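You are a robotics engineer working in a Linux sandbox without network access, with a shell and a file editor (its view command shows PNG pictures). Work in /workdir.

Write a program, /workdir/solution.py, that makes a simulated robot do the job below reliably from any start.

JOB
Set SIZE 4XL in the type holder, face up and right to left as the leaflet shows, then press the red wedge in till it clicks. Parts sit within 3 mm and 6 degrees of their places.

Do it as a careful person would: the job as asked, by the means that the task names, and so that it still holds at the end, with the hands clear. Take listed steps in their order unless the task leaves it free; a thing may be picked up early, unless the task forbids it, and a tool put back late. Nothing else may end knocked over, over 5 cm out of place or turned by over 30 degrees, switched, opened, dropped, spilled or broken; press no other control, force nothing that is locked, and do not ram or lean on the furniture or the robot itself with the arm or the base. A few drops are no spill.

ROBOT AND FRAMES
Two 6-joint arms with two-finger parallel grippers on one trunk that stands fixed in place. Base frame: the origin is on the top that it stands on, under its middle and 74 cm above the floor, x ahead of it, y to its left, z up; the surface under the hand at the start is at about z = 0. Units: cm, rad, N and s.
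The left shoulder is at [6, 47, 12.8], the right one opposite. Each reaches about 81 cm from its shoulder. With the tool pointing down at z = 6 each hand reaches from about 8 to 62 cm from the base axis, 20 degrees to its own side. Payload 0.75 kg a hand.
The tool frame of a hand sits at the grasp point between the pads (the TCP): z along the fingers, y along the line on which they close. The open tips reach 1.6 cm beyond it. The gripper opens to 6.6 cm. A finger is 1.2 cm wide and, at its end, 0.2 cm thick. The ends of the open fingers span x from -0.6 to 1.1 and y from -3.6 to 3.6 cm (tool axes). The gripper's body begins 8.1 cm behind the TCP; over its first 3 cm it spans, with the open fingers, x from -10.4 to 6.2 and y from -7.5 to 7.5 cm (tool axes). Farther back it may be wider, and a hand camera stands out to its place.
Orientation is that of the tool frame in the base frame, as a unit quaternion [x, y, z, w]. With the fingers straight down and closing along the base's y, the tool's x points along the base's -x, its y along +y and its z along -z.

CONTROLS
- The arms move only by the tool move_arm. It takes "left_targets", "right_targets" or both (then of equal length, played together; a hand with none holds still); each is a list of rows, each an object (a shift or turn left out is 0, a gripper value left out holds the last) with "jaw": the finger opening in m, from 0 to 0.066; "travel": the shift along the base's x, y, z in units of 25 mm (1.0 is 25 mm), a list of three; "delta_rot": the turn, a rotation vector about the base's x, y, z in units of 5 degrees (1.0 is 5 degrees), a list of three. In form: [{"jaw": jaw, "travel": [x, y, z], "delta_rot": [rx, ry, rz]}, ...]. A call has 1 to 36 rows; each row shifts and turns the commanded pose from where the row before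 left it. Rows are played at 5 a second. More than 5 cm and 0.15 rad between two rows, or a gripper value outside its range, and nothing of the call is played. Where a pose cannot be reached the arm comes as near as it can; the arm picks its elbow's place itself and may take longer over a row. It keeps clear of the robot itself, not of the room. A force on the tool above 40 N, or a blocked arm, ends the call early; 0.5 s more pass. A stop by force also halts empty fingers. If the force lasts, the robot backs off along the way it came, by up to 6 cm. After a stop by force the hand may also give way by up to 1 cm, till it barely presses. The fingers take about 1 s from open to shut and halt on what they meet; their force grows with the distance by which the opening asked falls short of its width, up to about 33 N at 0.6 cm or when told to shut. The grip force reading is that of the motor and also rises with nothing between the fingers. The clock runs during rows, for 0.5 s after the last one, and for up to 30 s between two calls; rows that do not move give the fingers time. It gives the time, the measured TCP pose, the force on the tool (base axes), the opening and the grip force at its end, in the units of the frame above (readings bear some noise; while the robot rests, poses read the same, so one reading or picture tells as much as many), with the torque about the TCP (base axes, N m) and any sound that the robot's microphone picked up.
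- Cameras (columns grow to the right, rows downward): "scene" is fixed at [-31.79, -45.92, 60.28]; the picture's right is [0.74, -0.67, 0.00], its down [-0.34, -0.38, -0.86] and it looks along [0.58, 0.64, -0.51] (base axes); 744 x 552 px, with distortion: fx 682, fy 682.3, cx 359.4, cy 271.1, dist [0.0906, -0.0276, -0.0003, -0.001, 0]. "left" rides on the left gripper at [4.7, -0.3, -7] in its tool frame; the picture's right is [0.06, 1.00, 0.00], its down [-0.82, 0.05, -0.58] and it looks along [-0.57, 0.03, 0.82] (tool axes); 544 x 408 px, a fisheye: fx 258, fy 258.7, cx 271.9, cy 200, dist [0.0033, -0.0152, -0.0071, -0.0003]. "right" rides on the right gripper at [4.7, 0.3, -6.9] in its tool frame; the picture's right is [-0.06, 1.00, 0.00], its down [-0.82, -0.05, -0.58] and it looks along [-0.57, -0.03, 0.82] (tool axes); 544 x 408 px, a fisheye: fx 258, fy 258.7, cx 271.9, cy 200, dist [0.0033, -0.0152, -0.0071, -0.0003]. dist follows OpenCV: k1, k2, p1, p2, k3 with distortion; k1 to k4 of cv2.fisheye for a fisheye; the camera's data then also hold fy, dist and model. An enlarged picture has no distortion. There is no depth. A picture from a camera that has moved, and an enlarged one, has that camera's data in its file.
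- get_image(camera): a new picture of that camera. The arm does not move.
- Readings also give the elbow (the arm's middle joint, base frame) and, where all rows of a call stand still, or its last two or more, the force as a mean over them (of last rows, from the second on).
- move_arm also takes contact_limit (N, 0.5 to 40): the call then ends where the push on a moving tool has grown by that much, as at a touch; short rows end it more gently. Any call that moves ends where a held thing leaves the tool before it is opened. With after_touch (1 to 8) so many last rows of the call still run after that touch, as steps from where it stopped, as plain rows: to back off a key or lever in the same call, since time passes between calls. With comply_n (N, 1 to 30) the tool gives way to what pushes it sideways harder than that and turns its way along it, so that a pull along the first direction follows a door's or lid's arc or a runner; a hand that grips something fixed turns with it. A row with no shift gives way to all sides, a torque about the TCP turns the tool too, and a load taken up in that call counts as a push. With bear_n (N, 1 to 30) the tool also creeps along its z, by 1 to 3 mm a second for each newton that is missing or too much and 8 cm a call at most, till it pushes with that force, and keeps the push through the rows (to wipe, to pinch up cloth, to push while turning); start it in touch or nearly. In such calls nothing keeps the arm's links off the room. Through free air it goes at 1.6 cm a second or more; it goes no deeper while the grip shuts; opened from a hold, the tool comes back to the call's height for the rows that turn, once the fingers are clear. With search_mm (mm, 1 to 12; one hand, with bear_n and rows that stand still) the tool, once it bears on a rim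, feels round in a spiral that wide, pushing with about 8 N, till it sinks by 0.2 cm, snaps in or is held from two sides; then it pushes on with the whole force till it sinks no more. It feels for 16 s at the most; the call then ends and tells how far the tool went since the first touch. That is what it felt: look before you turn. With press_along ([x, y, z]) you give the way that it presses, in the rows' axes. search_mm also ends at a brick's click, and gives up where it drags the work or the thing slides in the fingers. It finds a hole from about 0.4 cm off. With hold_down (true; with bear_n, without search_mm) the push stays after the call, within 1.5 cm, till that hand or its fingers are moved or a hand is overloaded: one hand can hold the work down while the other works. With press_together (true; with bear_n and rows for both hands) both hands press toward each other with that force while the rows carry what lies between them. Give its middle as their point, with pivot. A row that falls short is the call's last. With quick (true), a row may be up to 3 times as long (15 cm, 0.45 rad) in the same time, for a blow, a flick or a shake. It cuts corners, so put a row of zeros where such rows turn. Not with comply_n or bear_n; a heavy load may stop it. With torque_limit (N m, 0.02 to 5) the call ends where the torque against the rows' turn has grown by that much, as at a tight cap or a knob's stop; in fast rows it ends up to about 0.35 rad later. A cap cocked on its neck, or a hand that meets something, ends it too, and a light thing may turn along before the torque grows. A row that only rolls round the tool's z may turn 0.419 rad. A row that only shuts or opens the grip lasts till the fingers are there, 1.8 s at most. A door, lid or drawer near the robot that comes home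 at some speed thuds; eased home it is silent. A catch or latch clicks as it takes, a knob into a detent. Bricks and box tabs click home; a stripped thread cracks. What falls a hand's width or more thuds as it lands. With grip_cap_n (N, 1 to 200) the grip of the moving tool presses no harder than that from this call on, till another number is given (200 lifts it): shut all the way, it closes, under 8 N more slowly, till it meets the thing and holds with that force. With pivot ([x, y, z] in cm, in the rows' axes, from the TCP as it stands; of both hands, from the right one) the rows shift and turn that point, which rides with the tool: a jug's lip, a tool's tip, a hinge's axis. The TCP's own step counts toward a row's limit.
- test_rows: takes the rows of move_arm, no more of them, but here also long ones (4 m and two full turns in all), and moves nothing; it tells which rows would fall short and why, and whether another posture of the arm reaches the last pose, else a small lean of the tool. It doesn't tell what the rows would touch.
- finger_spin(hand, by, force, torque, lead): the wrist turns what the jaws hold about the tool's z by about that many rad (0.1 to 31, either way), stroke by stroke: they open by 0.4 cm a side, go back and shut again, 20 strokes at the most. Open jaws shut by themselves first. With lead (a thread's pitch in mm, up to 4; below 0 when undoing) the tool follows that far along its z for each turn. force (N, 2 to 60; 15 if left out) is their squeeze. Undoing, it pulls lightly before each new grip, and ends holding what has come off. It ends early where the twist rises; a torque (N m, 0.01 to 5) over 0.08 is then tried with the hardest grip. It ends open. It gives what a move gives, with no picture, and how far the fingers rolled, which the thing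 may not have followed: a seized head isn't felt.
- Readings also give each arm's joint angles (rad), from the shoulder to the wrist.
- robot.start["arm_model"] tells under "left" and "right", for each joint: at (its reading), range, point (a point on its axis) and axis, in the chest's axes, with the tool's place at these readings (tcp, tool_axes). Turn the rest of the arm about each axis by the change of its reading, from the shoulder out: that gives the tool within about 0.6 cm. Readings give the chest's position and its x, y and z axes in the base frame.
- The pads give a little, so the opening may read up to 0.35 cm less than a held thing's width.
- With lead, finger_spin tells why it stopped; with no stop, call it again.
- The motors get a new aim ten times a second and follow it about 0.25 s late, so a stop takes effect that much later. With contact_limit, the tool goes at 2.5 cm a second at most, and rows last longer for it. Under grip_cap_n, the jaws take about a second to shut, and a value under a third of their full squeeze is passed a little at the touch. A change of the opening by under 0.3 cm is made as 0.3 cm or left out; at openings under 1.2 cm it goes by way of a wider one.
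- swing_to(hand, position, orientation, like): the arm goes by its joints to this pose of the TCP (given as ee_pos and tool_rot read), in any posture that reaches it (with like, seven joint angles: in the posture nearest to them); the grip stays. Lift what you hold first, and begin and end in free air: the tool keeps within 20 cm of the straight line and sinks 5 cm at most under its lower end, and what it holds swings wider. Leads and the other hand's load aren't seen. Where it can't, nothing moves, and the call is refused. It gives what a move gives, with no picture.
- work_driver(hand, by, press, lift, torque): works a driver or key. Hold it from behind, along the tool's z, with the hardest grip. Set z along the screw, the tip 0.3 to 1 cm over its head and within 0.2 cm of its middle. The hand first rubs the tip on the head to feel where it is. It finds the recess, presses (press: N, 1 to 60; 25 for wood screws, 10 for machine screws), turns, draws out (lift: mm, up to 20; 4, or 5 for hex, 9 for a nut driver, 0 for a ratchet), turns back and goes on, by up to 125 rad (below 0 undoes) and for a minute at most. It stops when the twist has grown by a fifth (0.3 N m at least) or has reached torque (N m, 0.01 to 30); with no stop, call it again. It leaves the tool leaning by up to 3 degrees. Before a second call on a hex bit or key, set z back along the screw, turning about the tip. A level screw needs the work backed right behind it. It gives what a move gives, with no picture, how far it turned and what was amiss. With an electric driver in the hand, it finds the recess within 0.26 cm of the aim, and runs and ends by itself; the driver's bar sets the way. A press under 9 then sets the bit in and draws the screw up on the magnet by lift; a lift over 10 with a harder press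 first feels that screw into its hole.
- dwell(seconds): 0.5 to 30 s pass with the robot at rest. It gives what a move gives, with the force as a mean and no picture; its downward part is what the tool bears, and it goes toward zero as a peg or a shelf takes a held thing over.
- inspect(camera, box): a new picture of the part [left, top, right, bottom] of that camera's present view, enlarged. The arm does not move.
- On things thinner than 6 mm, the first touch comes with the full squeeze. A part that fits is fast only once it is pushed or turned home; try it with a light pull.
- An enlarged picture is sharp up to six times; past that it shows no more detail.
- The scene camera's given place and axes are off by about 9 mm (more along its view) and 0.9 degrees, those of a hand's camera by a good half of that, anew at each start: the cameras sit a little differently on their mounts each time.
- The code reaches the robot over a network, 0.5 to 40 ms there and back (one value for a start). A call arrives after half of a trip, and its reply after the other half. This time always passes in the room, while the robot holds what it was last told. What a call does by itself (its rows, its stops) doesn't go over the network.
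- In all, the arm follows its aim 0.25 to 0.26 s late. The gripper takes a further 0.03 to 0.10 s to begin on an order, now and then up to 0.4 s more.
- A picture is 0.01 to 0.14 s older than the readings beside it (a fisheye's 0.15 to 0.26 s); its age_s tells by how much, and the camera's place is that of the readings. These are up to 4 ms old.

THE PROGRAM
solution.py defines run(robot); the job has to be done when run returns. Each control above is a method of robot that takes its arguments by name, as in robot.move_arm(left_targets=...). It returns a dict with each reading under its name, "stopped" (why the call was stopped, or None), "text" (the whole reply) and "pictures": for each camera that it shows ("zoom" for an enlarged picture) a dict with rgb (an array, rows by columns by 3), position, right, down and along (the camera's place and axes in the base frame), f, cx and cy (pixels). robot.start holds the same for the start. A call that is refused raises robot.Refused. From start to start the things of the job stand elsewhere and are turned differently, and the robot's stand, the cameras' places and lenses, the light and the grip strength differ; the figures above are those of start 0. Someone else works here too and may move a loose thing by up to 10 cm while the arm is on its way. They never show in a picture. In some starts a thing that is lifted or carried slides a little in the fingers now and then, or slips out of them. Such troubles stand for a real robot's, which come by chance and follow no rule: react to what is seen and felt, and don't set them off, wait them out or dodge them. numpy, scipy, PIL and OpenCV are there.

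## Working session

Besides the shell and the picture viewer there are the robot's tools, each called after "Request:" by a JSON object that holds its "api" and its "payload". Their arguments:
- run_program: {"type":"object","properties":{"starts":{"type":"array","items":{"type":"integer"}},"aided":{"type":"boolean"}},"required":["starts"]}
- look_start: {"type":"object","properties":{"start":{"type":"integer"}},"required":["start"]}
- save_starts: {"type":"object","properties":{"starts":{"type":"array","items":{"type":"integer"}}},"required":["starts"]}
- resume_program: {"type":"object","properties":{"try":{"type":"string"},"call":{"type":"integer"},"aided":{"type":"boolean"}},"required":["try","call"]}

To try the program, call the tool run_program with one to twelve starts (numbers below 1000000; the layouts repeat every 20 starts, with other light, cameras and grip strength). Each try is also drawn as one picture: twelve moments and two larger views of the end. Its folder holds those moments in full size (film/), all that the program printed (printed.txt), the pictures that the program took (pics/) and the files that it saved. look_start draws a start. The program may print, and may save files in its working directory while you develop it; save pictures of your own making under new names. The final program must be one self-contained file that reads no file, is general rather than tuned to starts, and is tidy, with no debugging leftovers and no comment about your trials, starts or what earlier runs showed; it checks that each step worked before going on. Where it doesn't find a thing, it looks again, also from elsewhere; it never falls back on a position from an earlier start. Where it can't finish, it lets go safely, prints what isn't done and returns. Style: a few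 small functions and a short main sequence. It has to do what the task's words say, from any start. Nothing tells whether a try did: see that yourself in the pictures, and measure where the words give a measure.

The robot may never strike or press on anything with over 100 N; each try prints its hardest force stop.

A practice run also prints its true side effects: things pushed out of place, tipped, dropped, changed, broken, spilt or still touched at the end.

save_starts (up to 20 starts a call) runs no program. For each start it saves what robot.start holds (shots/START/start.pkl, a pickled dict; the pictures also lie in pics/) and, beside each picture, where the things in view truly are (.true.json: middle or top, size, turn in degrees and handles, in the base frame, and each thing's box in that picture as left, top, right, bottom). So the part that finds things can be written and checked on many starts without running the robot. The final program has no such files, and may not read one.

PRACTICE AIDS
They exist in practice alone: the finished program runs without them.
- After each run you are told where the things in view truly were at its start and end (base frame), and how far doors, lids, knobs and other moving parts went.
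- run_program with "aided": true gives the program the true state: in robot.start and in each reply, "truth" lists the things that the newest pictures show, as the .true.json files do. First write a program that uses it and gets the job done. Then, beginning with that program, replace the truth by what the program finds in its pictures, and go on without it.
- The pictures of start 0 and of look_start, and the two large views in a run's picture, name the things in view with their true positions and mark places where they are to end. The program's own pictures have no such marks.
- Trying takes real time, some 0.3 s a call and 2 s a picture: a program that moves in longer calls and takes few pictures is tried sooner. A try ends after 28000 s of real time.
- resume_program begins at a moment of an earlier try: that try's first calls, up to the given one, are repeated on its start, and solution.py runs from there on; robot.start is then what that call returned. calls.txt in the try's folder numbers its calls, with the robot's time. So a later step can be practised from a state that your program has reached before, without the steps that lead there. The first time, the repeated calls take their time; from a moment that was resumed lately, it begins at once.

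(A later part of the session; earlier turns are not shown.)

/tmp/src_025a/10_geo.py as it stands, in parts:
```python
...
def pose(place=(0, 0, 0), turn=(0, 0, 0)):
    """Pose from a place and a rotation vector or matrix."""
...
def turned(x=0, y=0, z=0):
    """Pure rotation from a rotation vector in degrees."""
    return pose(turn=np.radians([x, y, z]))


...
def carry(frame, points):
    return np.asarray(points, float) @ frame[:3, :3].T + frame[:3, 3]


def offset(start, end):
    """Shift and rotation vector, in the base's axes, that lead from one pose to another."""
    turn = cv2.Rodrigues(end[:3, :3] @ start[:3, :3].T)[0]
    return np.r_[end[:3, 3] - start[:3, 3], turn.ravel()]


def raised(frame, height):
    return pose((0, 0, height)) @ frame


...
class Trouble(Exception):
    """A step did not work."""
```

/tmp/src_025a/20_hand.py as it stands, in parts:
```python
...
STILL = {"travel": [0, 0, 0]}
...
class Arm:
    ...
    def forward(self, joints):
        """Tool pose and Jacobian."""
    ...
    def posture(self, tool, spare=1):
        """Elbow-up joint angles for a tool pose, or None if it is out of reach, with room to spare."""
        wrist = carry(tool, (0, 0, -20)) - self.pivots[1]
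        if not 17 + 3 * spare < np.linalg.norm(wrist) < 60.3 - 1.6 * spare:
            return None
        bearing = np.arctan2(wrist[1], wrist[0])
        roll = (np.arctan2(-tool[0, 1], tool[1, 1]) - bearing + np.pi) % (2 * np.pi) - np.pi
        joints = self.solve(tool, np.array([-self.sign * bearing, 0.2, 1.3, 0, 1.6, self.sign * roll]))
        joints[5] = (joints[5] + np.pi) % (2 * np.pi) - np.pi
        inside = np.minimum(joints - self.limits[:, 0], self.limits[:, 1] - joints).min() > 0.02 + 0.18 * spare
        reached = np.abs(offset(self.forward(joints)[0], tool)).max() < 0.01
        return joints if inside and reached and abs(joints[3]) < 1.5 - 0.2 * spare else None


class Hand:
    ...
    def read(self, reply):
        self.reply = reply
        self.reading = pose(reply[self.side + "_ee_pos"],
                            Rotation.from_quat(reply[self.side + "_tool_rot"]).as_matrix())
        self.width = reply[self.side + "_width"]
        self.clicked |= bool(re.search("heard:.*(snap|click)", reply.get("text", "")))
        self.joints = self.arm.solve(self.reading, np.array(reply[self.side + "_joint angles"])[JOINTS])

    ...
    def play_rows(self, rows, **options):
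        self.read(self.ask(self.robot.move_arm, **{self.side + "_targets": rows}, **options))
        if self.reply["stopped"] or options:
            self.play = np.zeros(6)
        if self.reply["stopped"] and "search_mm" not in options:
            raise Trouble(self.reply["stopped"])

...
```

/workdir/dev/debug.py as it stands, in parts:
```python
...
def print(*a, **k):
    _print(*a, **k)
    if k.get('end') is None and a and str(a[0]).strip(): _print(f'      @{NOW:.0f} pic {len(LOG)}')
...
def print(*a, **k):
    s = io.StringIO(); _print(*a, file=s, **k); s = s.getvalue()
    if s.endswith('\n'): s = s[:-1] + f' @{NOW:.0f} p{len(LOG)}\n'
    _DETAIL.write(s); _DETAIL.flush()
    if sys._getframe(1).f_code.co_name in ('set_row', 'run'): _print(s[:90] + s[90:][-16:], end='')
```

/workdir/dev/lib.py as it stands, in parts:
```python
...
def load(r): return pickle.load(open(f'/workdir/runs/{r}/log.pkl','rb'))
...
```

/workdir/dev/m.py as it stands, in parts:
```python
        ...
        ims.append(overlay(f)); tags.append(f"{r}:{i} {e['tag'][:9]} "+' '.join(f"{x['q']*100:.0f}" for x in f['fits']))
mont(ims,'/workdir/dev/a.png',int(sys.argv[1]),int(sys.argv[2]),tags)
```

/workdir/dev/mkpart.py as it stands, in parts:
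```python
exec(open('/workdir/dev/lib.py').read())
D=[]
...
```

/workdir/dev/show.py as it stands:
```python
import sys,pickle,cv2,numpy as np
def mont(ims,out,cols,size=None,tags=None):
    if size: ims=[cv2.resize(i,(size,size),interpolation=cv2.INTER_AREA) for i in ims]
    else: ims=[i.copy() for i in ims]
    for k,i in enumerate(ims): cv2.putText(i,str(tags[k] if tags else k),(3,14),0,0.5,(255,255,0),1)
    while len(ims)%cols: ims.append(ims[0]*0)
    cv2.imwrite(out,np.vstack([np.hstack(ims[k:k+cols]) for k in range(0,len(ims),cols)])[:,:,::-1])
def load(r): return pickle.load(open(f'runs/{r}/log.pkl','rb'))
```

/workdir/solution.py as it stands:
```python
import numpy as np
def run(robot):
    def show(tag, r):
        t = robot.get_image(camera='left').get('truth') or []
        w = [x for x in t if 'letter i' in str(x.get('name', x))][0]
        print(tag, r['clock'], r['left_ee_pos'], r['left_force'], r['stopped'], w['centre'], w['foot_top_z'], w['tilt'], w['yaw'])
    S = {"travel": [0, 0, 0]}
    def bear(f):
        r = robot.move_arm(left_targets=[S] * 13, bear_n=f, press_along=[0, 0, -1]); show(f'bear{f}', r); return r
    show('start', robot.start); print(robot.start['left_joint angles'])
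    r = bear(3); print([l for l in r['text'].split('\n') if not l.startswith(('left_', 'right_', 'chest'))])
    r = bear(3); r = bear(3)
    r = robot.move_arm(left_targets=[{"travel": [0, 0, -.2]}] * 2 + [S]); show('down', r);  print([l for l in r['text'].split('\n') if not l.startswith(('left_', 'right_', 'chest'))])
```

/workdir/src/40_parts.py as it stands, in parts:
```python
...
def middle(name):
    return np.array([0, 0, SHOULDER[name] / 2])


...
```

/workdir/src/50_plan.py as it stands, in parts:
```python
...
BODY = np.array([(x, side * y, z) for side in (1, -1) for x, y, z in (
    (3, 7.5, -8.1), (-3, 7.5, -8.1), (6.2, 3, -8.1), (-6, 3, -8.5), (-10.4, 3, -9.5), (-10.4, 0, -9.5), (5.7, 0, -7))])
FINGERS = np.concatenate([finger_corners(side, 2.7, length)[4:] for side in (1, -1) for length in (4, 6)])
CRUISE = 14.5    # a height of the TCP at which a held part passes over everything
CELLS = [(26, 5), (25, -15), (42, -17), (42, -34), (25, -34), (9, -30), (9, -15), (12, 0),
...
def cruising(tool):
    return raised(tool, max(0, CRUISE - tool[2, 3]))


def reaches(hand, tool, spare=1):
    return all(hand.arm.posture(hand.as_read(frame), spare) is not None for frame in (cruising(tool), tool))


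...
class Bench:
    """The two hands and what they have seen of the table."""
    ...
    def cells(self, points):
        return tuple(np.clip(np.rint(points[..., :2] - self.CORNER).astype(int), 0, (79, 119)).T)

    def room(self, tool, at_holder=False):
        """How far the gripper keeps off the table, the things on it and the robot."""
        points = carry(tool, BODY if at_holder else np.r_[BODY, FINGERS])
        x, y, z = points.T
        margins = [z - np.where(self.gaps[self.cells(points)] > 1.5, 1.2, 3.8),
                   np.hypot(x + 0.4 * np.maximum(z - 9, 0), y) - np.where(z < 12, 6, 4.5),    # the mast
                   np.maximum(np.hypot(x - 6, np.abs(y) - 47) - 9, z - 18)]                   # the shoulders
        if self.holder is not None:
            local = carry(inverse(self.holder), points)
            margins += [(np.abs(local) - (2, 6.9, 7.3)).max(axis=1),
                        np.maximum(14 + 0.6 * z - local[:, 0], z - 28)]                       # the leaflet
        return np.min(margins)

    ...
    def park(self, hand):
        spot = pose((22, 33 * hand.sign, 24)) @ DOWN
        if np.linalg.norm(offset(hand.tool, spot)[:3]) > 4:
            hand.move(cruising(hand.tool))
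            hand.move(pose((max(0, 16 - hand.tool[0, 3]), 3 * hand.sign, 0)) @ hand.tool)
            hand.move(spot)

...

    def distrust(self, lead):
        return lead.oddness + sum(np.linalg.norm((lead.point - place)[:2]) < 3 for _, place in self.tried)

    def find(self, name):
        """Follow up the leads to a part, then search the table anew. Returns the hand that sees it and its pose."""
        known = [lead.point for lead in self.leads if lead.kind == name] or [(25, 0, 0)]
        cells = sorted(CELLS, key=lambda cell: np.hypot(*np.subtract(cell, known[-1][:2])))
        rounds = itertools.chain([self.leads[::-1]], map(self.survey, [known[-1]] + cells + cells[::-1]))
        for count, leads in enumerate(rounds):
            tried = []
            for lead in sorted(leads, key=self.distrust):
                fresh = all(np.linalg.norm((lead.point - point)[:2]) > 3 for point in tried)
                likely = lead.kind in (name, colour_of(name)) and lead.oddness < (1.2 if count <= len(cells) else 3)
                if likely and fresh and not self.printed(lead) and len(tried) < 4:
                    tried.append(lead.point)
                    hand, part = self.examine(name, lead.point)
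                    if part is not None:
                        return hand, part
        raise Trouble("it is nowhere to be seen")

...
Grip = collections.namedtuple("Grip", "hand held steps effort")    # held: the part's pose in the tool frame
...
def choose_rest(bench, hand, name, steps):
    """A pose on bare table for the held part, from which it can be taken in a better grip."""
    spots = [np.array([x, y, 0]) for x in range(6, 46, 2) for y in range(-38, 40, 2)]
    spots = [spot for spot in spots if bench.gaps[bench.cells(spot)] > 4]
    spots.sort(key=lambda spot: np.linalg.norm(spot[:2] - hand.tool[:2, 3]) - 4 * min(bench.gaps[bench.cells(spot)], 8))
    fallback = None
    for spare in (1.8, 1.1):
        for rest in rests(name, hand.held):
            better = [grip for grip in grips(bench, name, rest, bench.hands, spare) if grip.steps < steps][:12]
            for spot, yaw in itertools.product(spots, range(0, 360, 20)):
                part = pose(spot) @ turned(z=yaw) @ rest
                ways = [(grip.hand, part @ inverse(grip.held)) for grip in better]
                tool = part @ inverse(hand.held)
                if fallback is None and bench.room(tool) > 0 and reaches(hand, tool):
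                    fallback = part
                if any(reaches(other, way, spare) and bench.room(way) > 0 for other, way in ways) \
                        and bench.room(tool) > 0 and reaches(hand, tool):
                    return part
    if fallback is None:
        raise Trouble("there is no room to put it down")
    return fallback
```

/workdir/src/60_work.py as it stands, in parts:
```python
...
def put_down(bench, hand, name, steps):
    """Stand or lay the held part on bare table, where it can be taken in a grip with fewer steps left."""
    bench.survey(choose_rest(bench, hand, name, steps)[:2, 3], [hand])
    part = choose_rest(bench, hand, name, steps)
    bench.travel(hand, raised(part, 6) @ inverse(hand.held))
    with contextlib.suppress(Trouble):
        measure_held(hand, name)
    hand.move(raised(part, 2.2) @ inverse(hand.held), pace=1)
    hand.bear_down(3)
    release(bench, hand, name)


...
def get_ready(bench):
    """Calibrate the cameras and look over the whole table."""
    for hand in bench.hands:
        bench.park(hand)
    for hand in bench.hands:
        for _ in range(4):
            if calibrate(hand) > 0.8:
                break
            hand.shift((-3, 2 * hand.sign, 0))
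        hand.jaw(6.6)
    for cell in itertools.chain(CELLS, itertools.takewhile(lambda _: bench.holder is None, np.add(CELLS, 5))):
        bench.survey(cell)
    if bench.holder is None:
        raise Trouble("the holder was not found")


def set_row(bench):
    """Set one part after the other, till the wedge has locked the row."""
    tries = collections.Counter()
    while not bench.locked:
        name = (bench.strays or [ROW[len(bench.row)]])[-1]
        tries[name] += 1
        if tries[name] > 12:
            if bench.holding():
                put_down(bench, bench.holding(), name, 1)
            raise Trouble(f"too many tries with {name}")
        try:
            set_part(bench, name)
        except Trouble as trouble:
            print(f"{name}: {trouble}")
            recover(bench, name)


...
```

```bash
cd /workdir; cat > dev/exp9.py <<'EOF'

def run(robot):
    import pickle
    bench = Bench(robot)
    for hand in bench.hands: bench.park(hand)
    bench.gaps[:] = 10
    rng = np.random.default_rng(0); out = []
    while len(out) < 900:
        hand = bench.hands[len(out) % 2]
        lean = rng.choice([0, 20, 35, 52, 52, 52]) * rng.choice([1, -1])
        p = (rng.uniform(2, 34), rng.uniform(-12, 44) * hand.sign, rng.uniform(1.8, 3))
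        tool = pose(p) @ turned(z=rng.uniform(-180, 180)) @ turned(y=lean) @ DOWN
        if bench.room(tool) < -0.3 or not reaches(hand, tool, 0.6): continue
        goal = hand.arm.posture(cruising(tool), 0)
        path = [hand.arm.forward(hand.joints + s * (goal - hand.joints))[0] for s in np.arange(1, 9) / 8]
        path += [raised(tool, h) for h in (8, 5, 3, 1.5, 0)]
        rows, last = [], hand.reading
        for f in path:
            o = offset(last, f); last = f
            rows.append({"travel": list(o[:3] / 2.5), "delta_rot": list(np.degrees(o[3:]) / 5)})
        try: text = robot.test_rows(**{hand.side + '_targets': rows})['text']
        except robot.Refused as e: text = 'REFUSED ' + str(e)
        out.append(dict(side=hand.side, tool=tool, joints=hand.arm.posture(tool, 0), text=text))
    pickle.dump(out, open('reach.pkl', 'wb'))
    pickle.dump(robot.start['arm_model'], open('model.pkl', 'wb'))
EOF
cat src/*.py dev/exp9.py > solution.py; python -c "import solution"
```

```text
(no output)
```

Request:
{"api": "run_program", "payload": {"starts": [8]}}

```text
start 8: the program ran to its end; ended at 19 s after 906 calls; force stops 0; side effects: none; picture: runs/029_start8/film.png
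truly, at the start (base frame, cm): letter s type middle [32.8, -23.5, 1.2], turned -141.0 degrees; letter i type middle [32.8, 19.4, 0.9], turned -98.0 degrees; letter z type middle [28.8, -3.8, 1.2], turned -74.0 degrees; letter e type middle [33.3, 37.2, 1.2], turned -116.0 degrees; blank type middle [32.8, 31.8, 1.0], turned 141.0 degrees; figure four type middle [35.4, -17.6, 2.4], turned 91.0 degrees; letter x type middle [20.2, 28.6, 1.2], turned 9.0 degrees; letter l type middle [21.1, -12.3, 1.2], turned 142.0 degrees; locking wedge middle [27.0, 19.6, 2.0], turned -34.0 degrees; letter t type middle [36.7, -8.3, 2.4], turned -98.0 degrees; type stick middle [36.1, -12.4, 0.9], turned -98.0 degrees; type stick middle [28.0, -12.5, 0.9], turned -90.0 degrees; sample label middle [44.0, 9.0, 0.1], turned -87.0 degrees; type stick middle [37.5, 30.5, 0.9], turned -90.0 degrees; type leaflet middle [60.9, 10.8, 13.3], turned -94.0 degrees; letter m type middle [19.6, 20.7, 2.4], turned -112.0 degrees
truly, at the end (base frame, cm): letter s type middle [32.8, -23.5, 1.2], turned -141.0 degrees; letter i type middle [32.8, 19.4, 0.9], turned -98.0 degrees; letter z type middle [28.8, -3.8, 1.2], turned -74.0 degrees; letter e type middle [33.3, 37.2, 1.2], turned -116.0 degrees; blank type middle [32.8, 31.8, 1.0], turned 141.0 degrees; figure four type middle [35.4, -17.6, 2.4], turned 91.0 degrees; letter x type middle [20.2, 28.6, 1.2], turned 9.0 degrees; letter l type middle [21.1, -12.3, 1.2], turned 142.0 degrees; locking wedge middle [27.0, 19.6, 2.0], turned -34.0 degrees; letter m type middle [19.6, 20.7, 2.4], turned -112.0 degrees; press ram middle [37.0, -44.8, 5.8], turned -90.0 degrees; type stick middle [19.6, 20.7, 0.9], turned -112.0 degrees;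 lower die middle [37.0, -40.3, 3.7], turned -90.0 degrees; edge guide middle [27.2, -43.0, 1.0], turned 0.0 degrees; type stick middle [37.5, 30.5, 0.9], turned -90.0 degrees; thumb nut middle [27.0, -50.5, 1.2], turned -90.0 degrees
```

```bash
cd /workdir; export OMP_NUM_THREADS=1; cat > /tmp/r.py <<'EOF'
exec(open('/workdir/dev/lib.py').read())
import collections
D=pickle.load(open('runs/029_start8/reach.pkl','rb'))
c=collections.Counter(re.sub(r'[-\d.]+','#',d['text'].replace('left','H').replace('right','H'))[:230] for d in D)
for k,v in c.most_common(8): print(v,k)
for d in D[:400]:
    if 'body' in d['text']: print(d['text'][:400]); break
EOF
python /tmp/r.py
```

```text
862 every row is in reach
7 H hand would fall short: row #, #, #, # (row #: the arm would meet the robot's body; short by # cm and # rad; no clear posture reaches the last pose from here)
7 H hand would fall short: row #, # (row #: the arm would meet the robot's body; short by # cm and # rad; no clear posture reaches the last pose from here; it does with the tool turned by [#, #, #] rad about the base axes)
6 H hand would fall short: row #, #, #, # (row #: the arm would meet the robot's body; short by # cm and # rad; no clear posture reaches the last pose from here; it does with the tool turned by [#, #, #] rad about the base axes)
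6 H hand would fall short: row #, #, # (row #: the arm would meet the robot's body; short by # cm and # rad; no clear posture reaches the last pose from here; it does with the tool turned by [#, #, #] rad about the base axes)
4 H hand would fall short: row #, #, #, #, # (row #: the arm can't take that pose from this posture; short by # cm and # rad; another posture of the arm reaches the last pose)
3 H hand would fall short: row # (row #: the arm would meet the robot's body; short by # cm and # rad; no clear posture reaches the last pose from here; it does with the tool turned by [#, #, #] rad about the base axes)
2 H hand would fall short: row #, #, # (row #: the arm would meet the robot's body; short by # cm and # rad; another posture of the arm reaches the last pose)
left hand would fall short: row 13 (row 13: the arm would meet the robot's body; short by 1.1 cm and 0.0 rad; no clear posture reaches the last pose from here; it does with the tool turned by [0.209, 0.14, 0.0] rad about the base axes)
```

```bash
cd /workdir; export OMP_NUM_THREADS=1; cat > /tmp/r.py <<'EOF'
exec(open('/workdir/dev/lib.py').read())
D=pickle.load(open('runs/029_start8/reach.pkl','rb'))
import matplotlib; matplotlib.use('Agg'); import matplotlib.pyplot as plt
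fig,ax=plt.subplots(1,3,figsize=(16,6))
for d in D:
    s=1 if d['side']=='left' else -1; t=d['tool']; bad='body' in d['text']; oth=not bad and 'short' in d['text']
    w=carry(t,(0,0,-20))*(1,s,1); p=t[:3,3]*(1,s,1)
    col='r' if bad else 'b' if oth else '0.7'; z=3 if bad or oth else 1
    ax[0].plot(p[0],p[1],'.',c=col,zorder=z); ax[1].plot(w[0],w[1],'.',c=col,zorder=z)
    ax[2].plot(np.linalg.norm(w-(6,47,12.8)),w[2],'.',c=col,zorder=z)
    if bad or oth: print('B' if bad else 'o',d['side'][0],p,'w',w,'camup',round(t[2,0],1),d['joints'],re.findall(r'row [\d, ]+\(|by [\d.]+ cm',d['text'])[:2])
ax[0].set_title('tcp');ax[1].set_title('wrist')
plt.savefig('dev/a.png',dpi=80)
EOF
python /tmp/r.py
```

```text
Traceback (most recent call last):
  File "/tmp/r.py", line 3, in <module>
    import matplotlib; matplotlib.use('Agg'); import matplotlib.pyplot as plt
    ^^^^^^^^^^^^^^^^^
ModuleNotFoundError: No module named 'matplotlib'
```

View /workdir/dev/a.png

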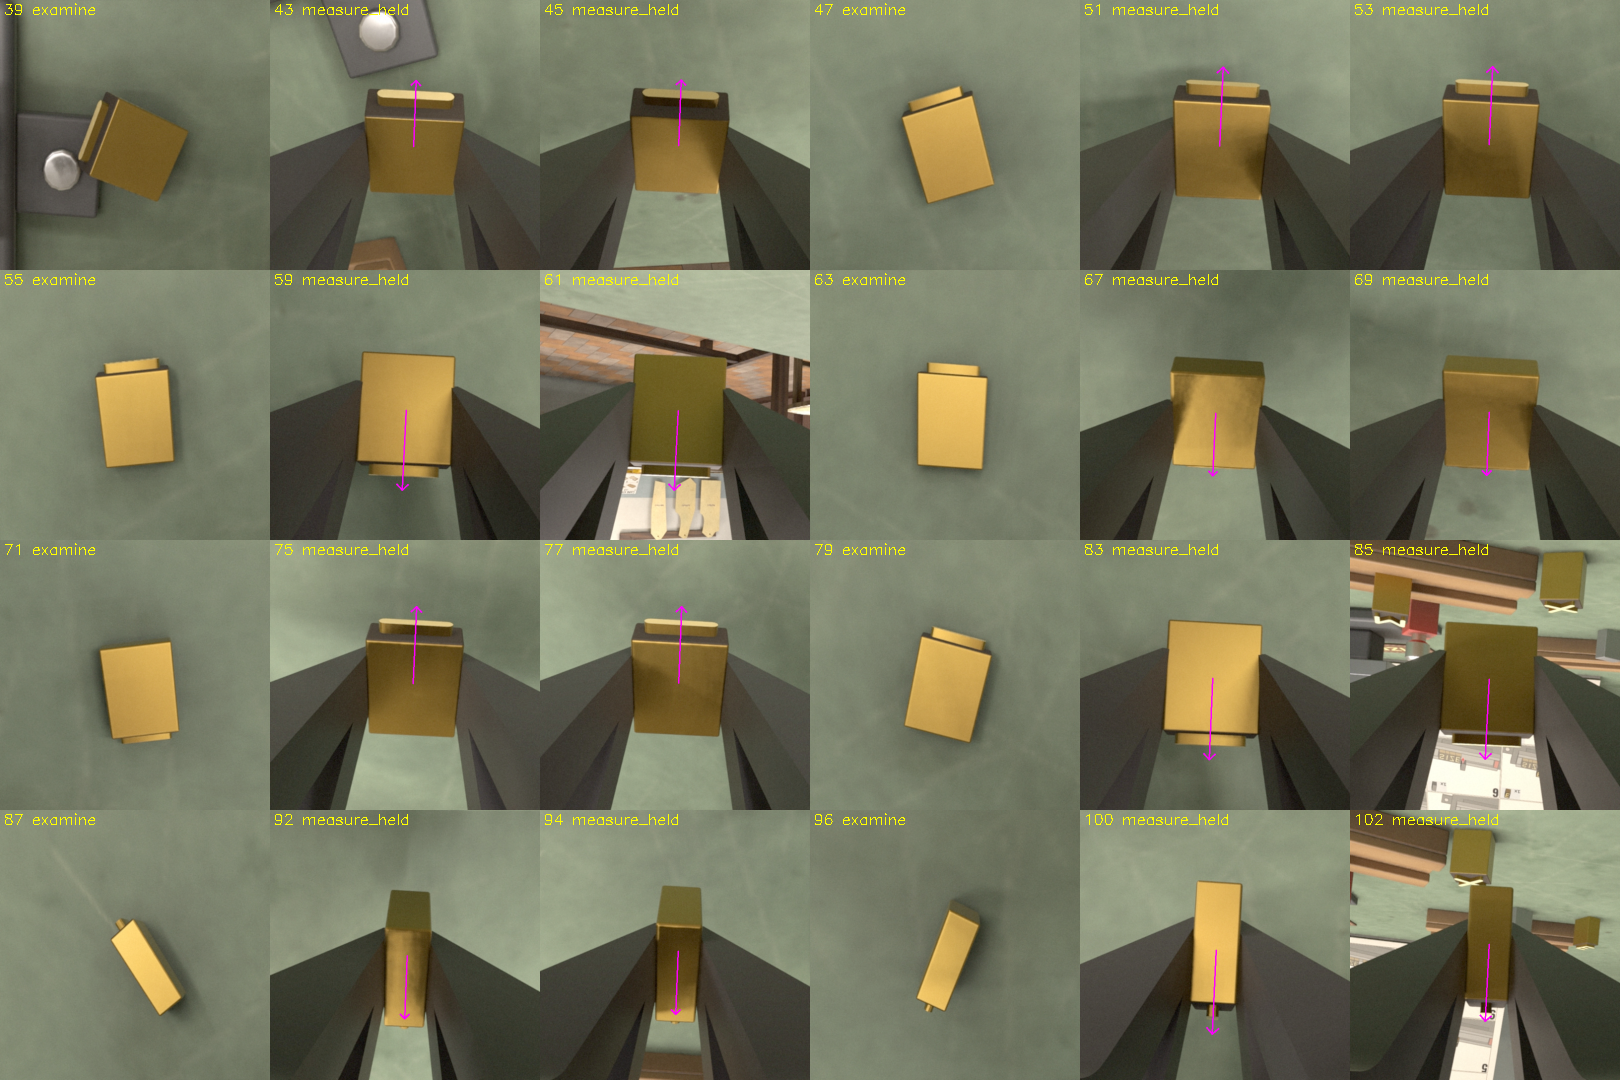

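```bash
cd /workdir; export OMP_NUM_THREADS=1; cat > /tmp/r.py <<'EOF'
exec(open('/workdir/dev/lib.py').read())
D=pickle.load(open('runs/029_start8/reach.pkl','rb'))
R=[]
for d in D:
    s=1 if d['side']=='left' else -1; t=d['tool']; bad='body' in d['text']; oth=not bad and 'short' in d['text']
    w=carry(t,(0,0,-20))*(1,s,1); p=t[:3,3]*(1,s,1); dist=np.linalg.norm(w-(6,47,12.8))
    R.append((dist,bad,oth,d['joints'][2],w[0],p[0]))
    if bad or oth: print('B' if bad else 'o',d['side'][0],p.round(),'w',w.round(),round(dist,1),d['joints'].round(1),re.findall(r'row [\d, ]+\(|by [\d.]+ cm',d['text'])[:2])
R=np.array(R)
for a in range(18,40,2):
    m=(R[:,0]>=a)&(R[:,0]<a+2); print(a,m.sum(),R[m,1].sum(),end=' | ')
EOF
python /tmp/r.py
```

```text
B l [11. 31.  2.] w [11. 31. 22.] 19.5 [ 1.2 -0.4  2.7 -0.   0.8 -1.3] ['row 13 (', 'by 1.1 cm']
B l [10. 35.  2.] w [-3. 26. 14.] 22.6 [ 2.   0.1  2.6 -0.5  1.3  2.9] ['row 10, 11, 12, 13 (', 'by 3.3 cm']
B l [20. 40.  2.] w [20. 33. 21.] 21.7 [ 0.8 -0.2  2.6 -0.3  1.   2.6] ['row 10, 11, 12, 13 (', 'by 2.1 cm']
o l [11.  3.  2.] w [10. 19. 14.] 28.6 [ 1.4  0.3  2.4 -0.1 -0.4  0. ] ['row 9, 10, 11, 12, 13 (', 'by 3.1 cm']
B l [16. 35.  2.] w [ 8. 27. 19.] 21.2 [ 1.5 -0.1  2.6 -0.5  1.1  2.6] ['row 10, 11, 12, 13 (', 'by 0.5 cm']
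B r [4. 7. 2.] w [20. 10. 15.] 39.7 [ 1.2  0.5  1.9  1.   1.2 -2.3] ['row 11, 12, 13 (', 'by 0.4 cm']
B l [ 6. 28.  3.] w [-9. 33. 15.] 20.4 [ 2.4  0.1  2.7 -0.9  1.1  2.7] ['row 12, 13 (', 'by 1.4 cm']
B l [17. 40.  3.] w [30. 47. 15.] 24.6 [-0.   0.2  2.5  0.4  1.3 -2.9] ['row 10, 11, 12, 13 (', 'by 2.1 cm']
B l [5. 5. 2.] w [16.  8. 18.] 40.2 [1.3 0.4 1.9 0.8 1.  1.1] ['row 11, 12, 13 (', 'by 0.9 cm']
B l [14. 32.  3.] w [14. 32. 23.] 19.3 [ 1.1 -0.4  2.7 -0.   0.8 -2.3] ['row 12, 13 (', 'by 0.4 cm']
B l [16. 34.  2.] w [27. 37. 18.] 24.0 [0.5 0.  2.5 0.4 1.1 0.4] ['row 11, 12, 13 (', 'by 1.7 cm']
B r [11. 36.  3.] w [20. 28. 19.] 24.3 [ 0.9 -0.   2.5  0.1  1.3  0.2] ['row 10, 11, 12, 13 (', 'by 2.2 cm']
B r [11. 13.  3.] w [-1.  3. 15.] 44.6 [ 1.7  0.6  1.7 -0.5  1.6  2.6] ['row 10, 11, 12, 13 (', 'by 0.9 cm']
B r [ 5. 33.  2.] w [12. 25. 18.] 23.9 [ 1.3 -0.   2.5  0.3  1.2  0.3] ['row 10, 11, 12, 13 (', 'by 3.0 cm']
B l [11. 36.  3.] w [12. 25. 19.] 23.7 [ 1.3 -0.   2.5 -0.1  1.3 -0.1] ['row 10, 11, 12, 13 (', 'by 2.5 cm']
B l [ 6. -5.  2.] w [17. -7. 19.] 55.1 [ 1.4  0.8  1.1  0.6  1.5 -2. ] ['row 11, 12, 13 (', 'by 0.6 cm']
B r [16. 34.  2.] w [31. 39. 14.] 25.9 [ 0.3  0.2  2.5  0.5  1.3 -2.9] ['row 11, 12, 13 (', 'by 0.8 cm']
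B r [ 9. 31.  3.] w [21. 30. 19.] 23.1 [ 0.9 -0.1  2.6  0.4  1.2 -2.7] ['row 13 (', 'by 1.6 cm']
B l [20. 41.  3.] w [20. 25. 15.] 25.9 [ 1.   0.2  2.5 -0.5  1.4  2.9] ['row 10, 11, 12, 13 (', 'by 2.0 cm']
B r [ 6. 30.  3.] w [-10.  31.  15.] 22.5 [ 2.3  0.1  2.6 -0.7  1.2  2.8] ['row 10, 11, 12, 13 (', 'by 0.6 cm']
B r [ 6. 31.  3.] w [18. 31. 19.] 20.7 [ 0.9 -0.1  2.6  0.6  1.1 -2.5] ['row 12, 13 (', 'by 1.5 cm']
B l [ 5. -7.  3.] w [16. -8. 19.] 55.9 [ 1.4  0.9  1.   0.6  1.5 -1.9] ['row 12, 13 (', 'by 1.9 cm']
o l [21. 10.  3.] w [15. 25. 15.] 23.9 [ 1.2  0.1  2.5 -0.  -0.4  0. ] ['row 9, 10, 11, 12, 13 (', 'by 2.6 cm']
B l [ 4. 30.  2.] w [ 4. 30. 22.] 19.3 [ 1.7 -0.4  2.7  0.   0.8  1.1] ['row 12, 13 (', 'by 1.4 cm']
B l [20. 36.  2.] w [14. 27. 18.] 22.6 [ 1.2 -0.   2.6 -0.5  1.1  2.6] ['row 12, 13 (', 'by 0.8 cm']
B r [24. 39.  3.] w [24. 54. 15.] 19.9 [-0.4  0.1  2.7  0.9  1.1 -2.7] ['row 12, 13 (', 'by 0.8 cm']
B l [ 8. 32.  2.] w [24. 33. 14.] 22.6 [ 0.7  0.1  2.6  0.6  1.2 -2.8] ['row 10, 11, 12, 13 (', 'by 0.9 cm']
B l [ 6. 27.  2.] w [-9. 33. 14.] 20.3 [ 2.4  0.1  2.7 -0.9  1.1  2.8] ['row 11, 12, 13 (', 'by 0.6 cm']
o r [24.  0.  2.] w [19. 15. 15.] 34.5 [ 1.2  0.4  2.1 -0.1 -0.3  0.1] ['row 9, 10, 11, 12, 13 (', 'by 0.8 cm']
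B r [15. 34.  3.] w [11. 29. 21.] 20.9 [ 1.3 -0.2  2.6 -0.3  1.  -0.7] ['row 11, 12, 13 (', 'by 1.3 cm']
B r [17. 32.  3.] w [26. 40. 19.] 22.1 [ 0.4 -0.1  2.6  0.6  1.1  0.6] ['row 13 (', 'by 0.5 cm']
B r [ 2. 33.  2.] w [-13.  32.  14.] 24.5 [ 2.5  0.2  2.5 -0.5  1.3  2.9] ['row 9, 10, 11, 12, 13 (', 'by 0.7 cm']
B r [ 7. 34.  2.] w [22. 29. 15.] 24.0 [ 0.8  0.2  2.5  0.4  1.3 -2.9] ['row 10, 11, 12, 13 (', 'by 3.4 cm']
B l [ 8. 28.  3.] w [-7. 30. 15.] 22.1 [ 2.2  0.1  2.6 -0.8  1.2  2.7] ['row 12, 13 (', 'by 0.6 cm']
B r [17. 39.  2.] w [28. 42. 19.] 23.2 [ 0.2 -0.   2.6  0.3  1.2 -2.8] ['row 10, 11, 12, 13 (', 'by 2.6 cm']
o l [22.  2.  2.] w [17. 17. 14.] 32.6 [ 1.2  0.3  2.2 -0.1 -0.3  0.1] ['row 9, 10, 11, 12, 13 (', 'by 2.1 cm']
B r [18.  4.  2.] w [ 2.  1. 14.] 46.5 [ 1.7  0.7  1.6 -0.9  1.4  2.3] ['row 11, 12, 13 (', 'by 1.6 cm']
B l [13. 37.  2.] w [ 4. 24. 14.] 23.4 [ 1.7  0.2  2.5 -0.4  1.3  2.9] ['row 9, 10, 11, 12, 13 (', 'by 0.4 cm']
18 15 4.0 | 20 40 6.0 | 22 64 12.0 | 24 47 6.0 | 26 58 0.0 | 28 67 0.0 | 30 62 0.0 | 32 61 0.0 | 34 48 0.0 | 36 59 0.0 | 38 58 1.0 | 
```

```bash
cd /workdir; export OMP_NUM_THREADS=1; cat > /tmp/r.py <<'EOF'
exec(open('/workdir/dev/lib.py').read())
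D=pickle.load(open('runs/029_start8/reach.pkl','rb'))
def feats(d):
    s=1 if d['side']=='left' else -1; t=d['tool']
    P=carry(t,BODY)*(1,s,1); A=carry(t,[(0,0,z) for z in (0,-4,-8,-12,-16,-20)])*(1,s,1)
    return dict(body=np.hypot(P[:,0]-6,P[:,1]-47).min(), **{f'a{k}':np.linalg.norm(A[k]-(6,47,6)) for k in range(6)}, **{f'h{k}':np.linalg.norm(A[k,:2]-(6,47)) for k in range(6)},
       mast=np.hypot(P[:,0],P[:,1]).min(), masta=np.hypot(A[:,0],A[:,1]).min(), w=np.linalg.norm(A[5]-(6,47,12.8)))
F=[feats(d) for d in D]; bad=np.array(['body' in d['text'] for d in D]); near=np.array([f['w']<30 for f in F])
for k in F[0]:
    v=np.array([f[k] for f in F]); m=~near if 'mast' in k else near
    b=np.sort(v[m&bad]); print(k,'bad max',b[-3:].round(1),'good below',(v[m&~bad]<b[-1]).sum(),'of',(m&~bad).sum())
for d,f in zip(D,F):
    if f['h2']<19.5 and f['w']<30: print('B' if 'body' in d['text'] else '.',round(f['h2'],1),round(f['a2'],1),round(f['body'],1),round(d['joints'][2],2),round(d['joints'][4],2),end=' | ')
EOF
python /tmp/r.py
```

```text
body bad max [11.5 12.3 12.4] good below 36 of 263
a0 bad max [19.8 20.  20.2] good below 49 of 263
a1 bad max [18.8 18.9 19. ] good below 27 of 263
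a2 bad max [19.1 19.1 19.2] good below 11 of 263
a3 bad max [20.7 21.2 21.4] good below 31 of 263
a4 bad max [23.4 24.1 24.2] good below 61 of 263
a5 bad max [26.9 27.1 27.4] good below 108 of 263
h0 bad max [19.5 19.6 19.9] good below 50 of 263
h1 bad max [18.7 18.9 19. ] good below 27 of 263
h2 bad max [18.9 19.  19.2] good below 20 of 263
h3 bad max [20.  20.8 21.2] good below 55 of 263
h4 bad max [21.9 23.2 23.4] good below 107 of 263
h5 bad max [24.5 25.8 25.8] good below 155 of 263
mast bad max [6.9 7.4 8.3] good below 65 of 603
masta bad max [7.8 8.6 8.6] good below 5 of 603
w bad max [24.6 25.9 25.9] good below 136 of 263
. 19.3 19.6 14.0 2.42 1.29 | . 16.2 16.9 10.2 2.7 0.85 | . 18.9 19.3 10.8 2.63 0.78 | . 19.1 19.6 11.2 2.56 0.99 | . 19.3 19.3 13.2 2.43 1.34 | B 16.9 17.5 8.9 2.68 0.82 | . 18.7 19.4 12.4 2.62 0.83 | B 15.8 15.8 9.0 2.58 1.27 | . 17.6 18.2 10.6 2.66 0.82 | . 18.6 18.9 11.1 2.48 1.21 | B 17.2 17.6 10.1 2.61 1.01 | . 18.5 19.0 10.5 2.64 0.8 | B 16.9 17.1 9.0 2.62 1.08 | . 18.4 18.8 10.3 2.65 0.78 | . 18.3 18.8 10.3 2.69 0.78 | . 19.1 19.4 11.8 2.62 0.86 | B 17.8 17.9 10.4 2.65 1.15 | B 16.7 16.7 10.9 2.5 1.35 | . 19.2 19.8 11.6 2.61 0.81 | B 16.7 17.3 9.1 2.69 0.82 | B 18.5 18.6 11.4 2.53 1.15 | B 16.9 17.2 11.2 2.51 1.26 | . 16.9 17.5 9.3 2.68 0.82 | B 17.2 17.4 11.3 2.53 1.2 | B 16.0 16.4 10.7 2.54 1.25 | . 18.1 18.7 8.9 2.64 0.81 | . 19.3 19.8 10.1 2.61 0.81 | . 19.4 19.6 12.2 2.49 1.17 | . 18.4 18.9 8.8 2.53 1.09 | B 19.2 19.2 12.4 2.46 1.31 | . 18.7 19.2 11.1 2.64 0.86 | . 18.6 19.2 9.4 2.63 0.81 | B 17.8 18.1 10.4 2.56 1.15 | B 18.6 18.7 12.3 2.45 1.36 | B 17.5 17.6 9.9 2.58 1.25 | B 16.8 17.1 9.0 2.64 1.08 | B 16.8 17.3 8.9 2.69 0.8 | B 18.6 18.7 10.7 2.57 1.08 | . 17.6 18.2 10.7 2.66 0.82 | B 18.3 18.4 10.7 2.67 1.12 | B 16.8 16.8 9.4 2.58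 1.24 | B 18.3 18.3 10.9 2.65 1.11 | B 17.0 17.5 9.0 2.63 0.99 | B 18.9 19.1 11.1 2.59 1.05 | B 17.7 17.7 10.9 2.51 1.29 | . 18.8 19.4 11.9 2.62 0.82 | B 16.6 16.6 10.5 2.52 1.31 | B 19.0 19.1 11.5 2.59 1.19 | B 16.8 17.1 9.5 2.55 1.2 | . 18.9 19.3 11.1 2.7 0.69 | . 18.9 19.6 11.8 2.61 0.83 | B 15.8 15.8 9.9 2.55 1.3 | . 18.9 19.2 12.3 2.53 1.05 | . 19.4 19.7 14.2 2.42 1.29 | 
```

```bash
cd /workdir; for t in 242 296 402 459 581 640; do awk -v t=$t '$2>t-1 && $2<t+22' runs/024_start8/calls.txt | awk '{printf "%s%s ", $2, substr($4,1,1)}'; echo; done;  python - <<'EOF'
exec(open('/workdir/dev/lib.py').read())
L=load('024_start8')
for i,j in ((45,46),(53,54),(69,70),(77,78),(94,95)):
    e=L[i]; p=e['fits'][-1]['frame']; q=L[j]['fits'][-1]['frame']
    print(i,'tool',e['tool'][:3,3],'part',carry(p,middle('I')),p[:3,2],'-> seen',carry(q,middle('I')),q[:3,2], 'survey at',L[i-1]['point'])
EOF
```

```text
242.1m 242.1i 243.6m 246.7m 249.9m 253.0m 256.1m 258.0m 260.0m 262.0m 263.3m 
295.9m 295.9i 297.4m 300.5m 303.6m 306.7m 309.9m 312.2m 314.1m 316.2m 316.2i 316.6i 317.8m 
402.1m 402.1i 403.7m 406.8m 409.9m 413.1m 416.2m 418.6m 420.5m 422.3m 422.3i 422.8i 
458.8m 458.8i 460.3m 463.4m 466.6m 469.7m 472.8m 474.3m 476.3m 478.1m 478.1i 478.6i 479.8m 
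580.9m 580.9i 582.5m 585.6m 588.7m 591.8m 594.9m 596.9m 598.8m 600.9m 600.9i 601.3i 602.5m 
639.7m 639.7i 640.9m 641.6m 642.8m 644.7m 646.3m 648.5m 651.6m 653.3m 654.2m 654.2i 654.4i 655.6m 657.3m 
45 tool [10.3  28.    7.72] part [ 9.87 28.07  6.17] [ 0.99 -0.17 -0.01] -> seen [ 9.5  28.26  0.01] [ 0.98 -0.19 -0.03] survey at [25.33 31.2   2.  ]
53 tool [12.09 28.45  7.48] part [12.03 28.33  6.19] [-0.34 -0.94 -0.01] -> seen [11.57 27.89  0.1 ] [-0.35 -0.93 -0.01] survey at [ 8.98 28.18  2.  ]
69 tool [ 9.96 27.98  8.09] part [ 9.95 28.    6.07] [-0.99 -0.17 -0.  ] -> seen [ 9.62 28.24 -0.1 ] [-0.98 -0.17  0.12] survey at [ 8.98 28.18  2.  ]
77 tool [ 8.19 27.98  7.67] part [ 8.25 28.07  6.31] [-0.64 -0.77 -0.01] -> seen [ 7.29 27.89  0.06] [-0.64 -0.77 -0.01] survey at [11.02 28.18  2.  ]
94 tool [ 9.79 28.09  8.17] part [ 9.9  28.08  6.67] [ 0.94 -0.34  0.01] -> seen [ 9.84 28.12 -0.21] [-0.93  0.36 -0.05] survey at [ 8.8  28.67  2.  ]
```

```bash
cd /workdir; export OMP_NUM_THREADS=1; python - <<'EOF'
p='/workdir/src/20_hand.py'; s=open(p).read()
s=s.replace('''        for _ in range(4):
            height = self.reading[2, 3]
            self.play_rows([STILL] * 13, bear_n=force, press_along=[0, 0, -1])
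''','''        for _ in range(10):
            height = self.reading[2, 3]
            self.play_rows([STILL] * 13, bear_n=force, press_along=[0, 0, -1])
            if "out of reach" in self.reply["text"]:
                raise Trouble("the arm can't go any lower here")
''')
s=s.replace('''        return joints if inside and reached and abs(joints[3]) < 1.5 - 0.2 * spare else None''','''        return joints if inside and reached and abs(joints[3]) < 1.5 - 0.2 * spare and joints[4] > 0 else None''')
open(p,'w').write(s)
p='/workdir/src/50_plan.py'; s=open(p).read()
s=s.replace('''(-10.4, 0, -9.5), (5.7, 0, -7))])''','''(-10.4, 0, -9.5), (5.7, 0, -7),
    (0, 4, -18))])''')
s=s.replace('''        margins = [z - np.where(self.gaps[self.cells(points)] > 1.5, 1.2, 3.8),
                   np.hypot(x + 0.4 * np.maximum(z - 9, 0), y) - np.where(z < 12, 6, 4.5),    # the mast
                   np.maximum(np.hypot(x - 6, np.abs(y) - 47) - 9, z - 18)]                   # the shoulders
''','''        margins = [z - np.where(self.gaps[self.cells(points)] > 1.5, 1.2, 3.8),
                   np.hypot(x + 0.4 * np.maximum(z - 9, 0), y) - np.where(z < 12, 6, 4.5),    # the mast
                   np.linalg.norm(carry(tool, (0, 0, -8)) - SHOULDERS, axis=1) - 19]
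''')
s=s.replace('''        return np.min(margins)''','''        return np.concatenate(margins).min()''')
s=s.replace('''CRUISE = 14.5''','''SHOULDERS = np.array([(6, 47, 6), (6, -47, 6)])
CRUISE = 14.5''')
s=s.replace('''    spots = [np.array([x, y, 0]) for x in range(6, 46, 2) for y in range(-38, 40, 2)]
    spots = [spot for spot in spots if bench.gaps[bench.cells(spot)] > 4]
''','''    spots = [np.array([x, y, 0]) for x in range(12, 46, 2) for y in range(-38, 40, 2)]
    spots = [spot for spot in spots if bench.gaps[bench.cells(spot)] > 4 and not bench.failures(spot)
             and np.linalg.norm(spot - SHOULDERS, axis=1).min() > 26]
''')
s=s.replace('''    def distrust(self, lead):
        return lead.oddness + sum(np.linalg.norm((lead.point - place)[:2]) < 3 for _, place in self.tried)
''','''    def failures(self, point):
        """How often the present part has been tried for round a point."""
        return sum(np.linalg.norm((point - place)[:2]) < 3.5 for _, place in self.tried)
''')
s=s.replace('key=self.distrust','key=lambda lead: lead.oddness + self.failures(lead.point)')
open(p,'w').write(s)
p='/workdir/src/60_work.py'; s=open(p).read()
s=s.replace('''    part = choose_rest(bench, hand, name, steps)
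    bench.travel''','''    part = choose_rest(bench, hand, name, steps)
    bench.tried.append((Grip(hand, hand.held, steps, 0), part[:3, 3]))
    bench.travel''')
s=s.replace('''        except Trouble as trouble:
            print(f"{name}: {trouble}")
            recover''','''        except (Trouble, ValueError, cv2.error) as trouble:
            print(f"{name}: {trouble}")
            recover''')
open(p,'w').write(s)
EOF
grep -n "ValueError" src/*; bash dev/build.sh; python - <<'EOF'
exec(open('/workdir/dev/lib.py').read())
D=pickle.load(open('runs/029_start8/reach.pkl','rb'))
class R: start=pickle.load(open('shots/8/start.pkl','rb'))
b=Bench(R); b.gaps[:]=10
import collections
c=collections.Counter()
for d in D:
    h=b.hands[d['side']=='left']; ok=b.room(d['tool'])>-.3 and reaches(h,d['tool'],.6)
    c[ok,'short' in d['text']]+=1
print(c)
EOF
```

```text
src/60_work.py:356:        except (Trouble, ValueError, cv2.error) as trouble:
Counter({(True, False): 851, (np.False_, True): 28, (np.False_, False): 11, (True, True): 10})
```

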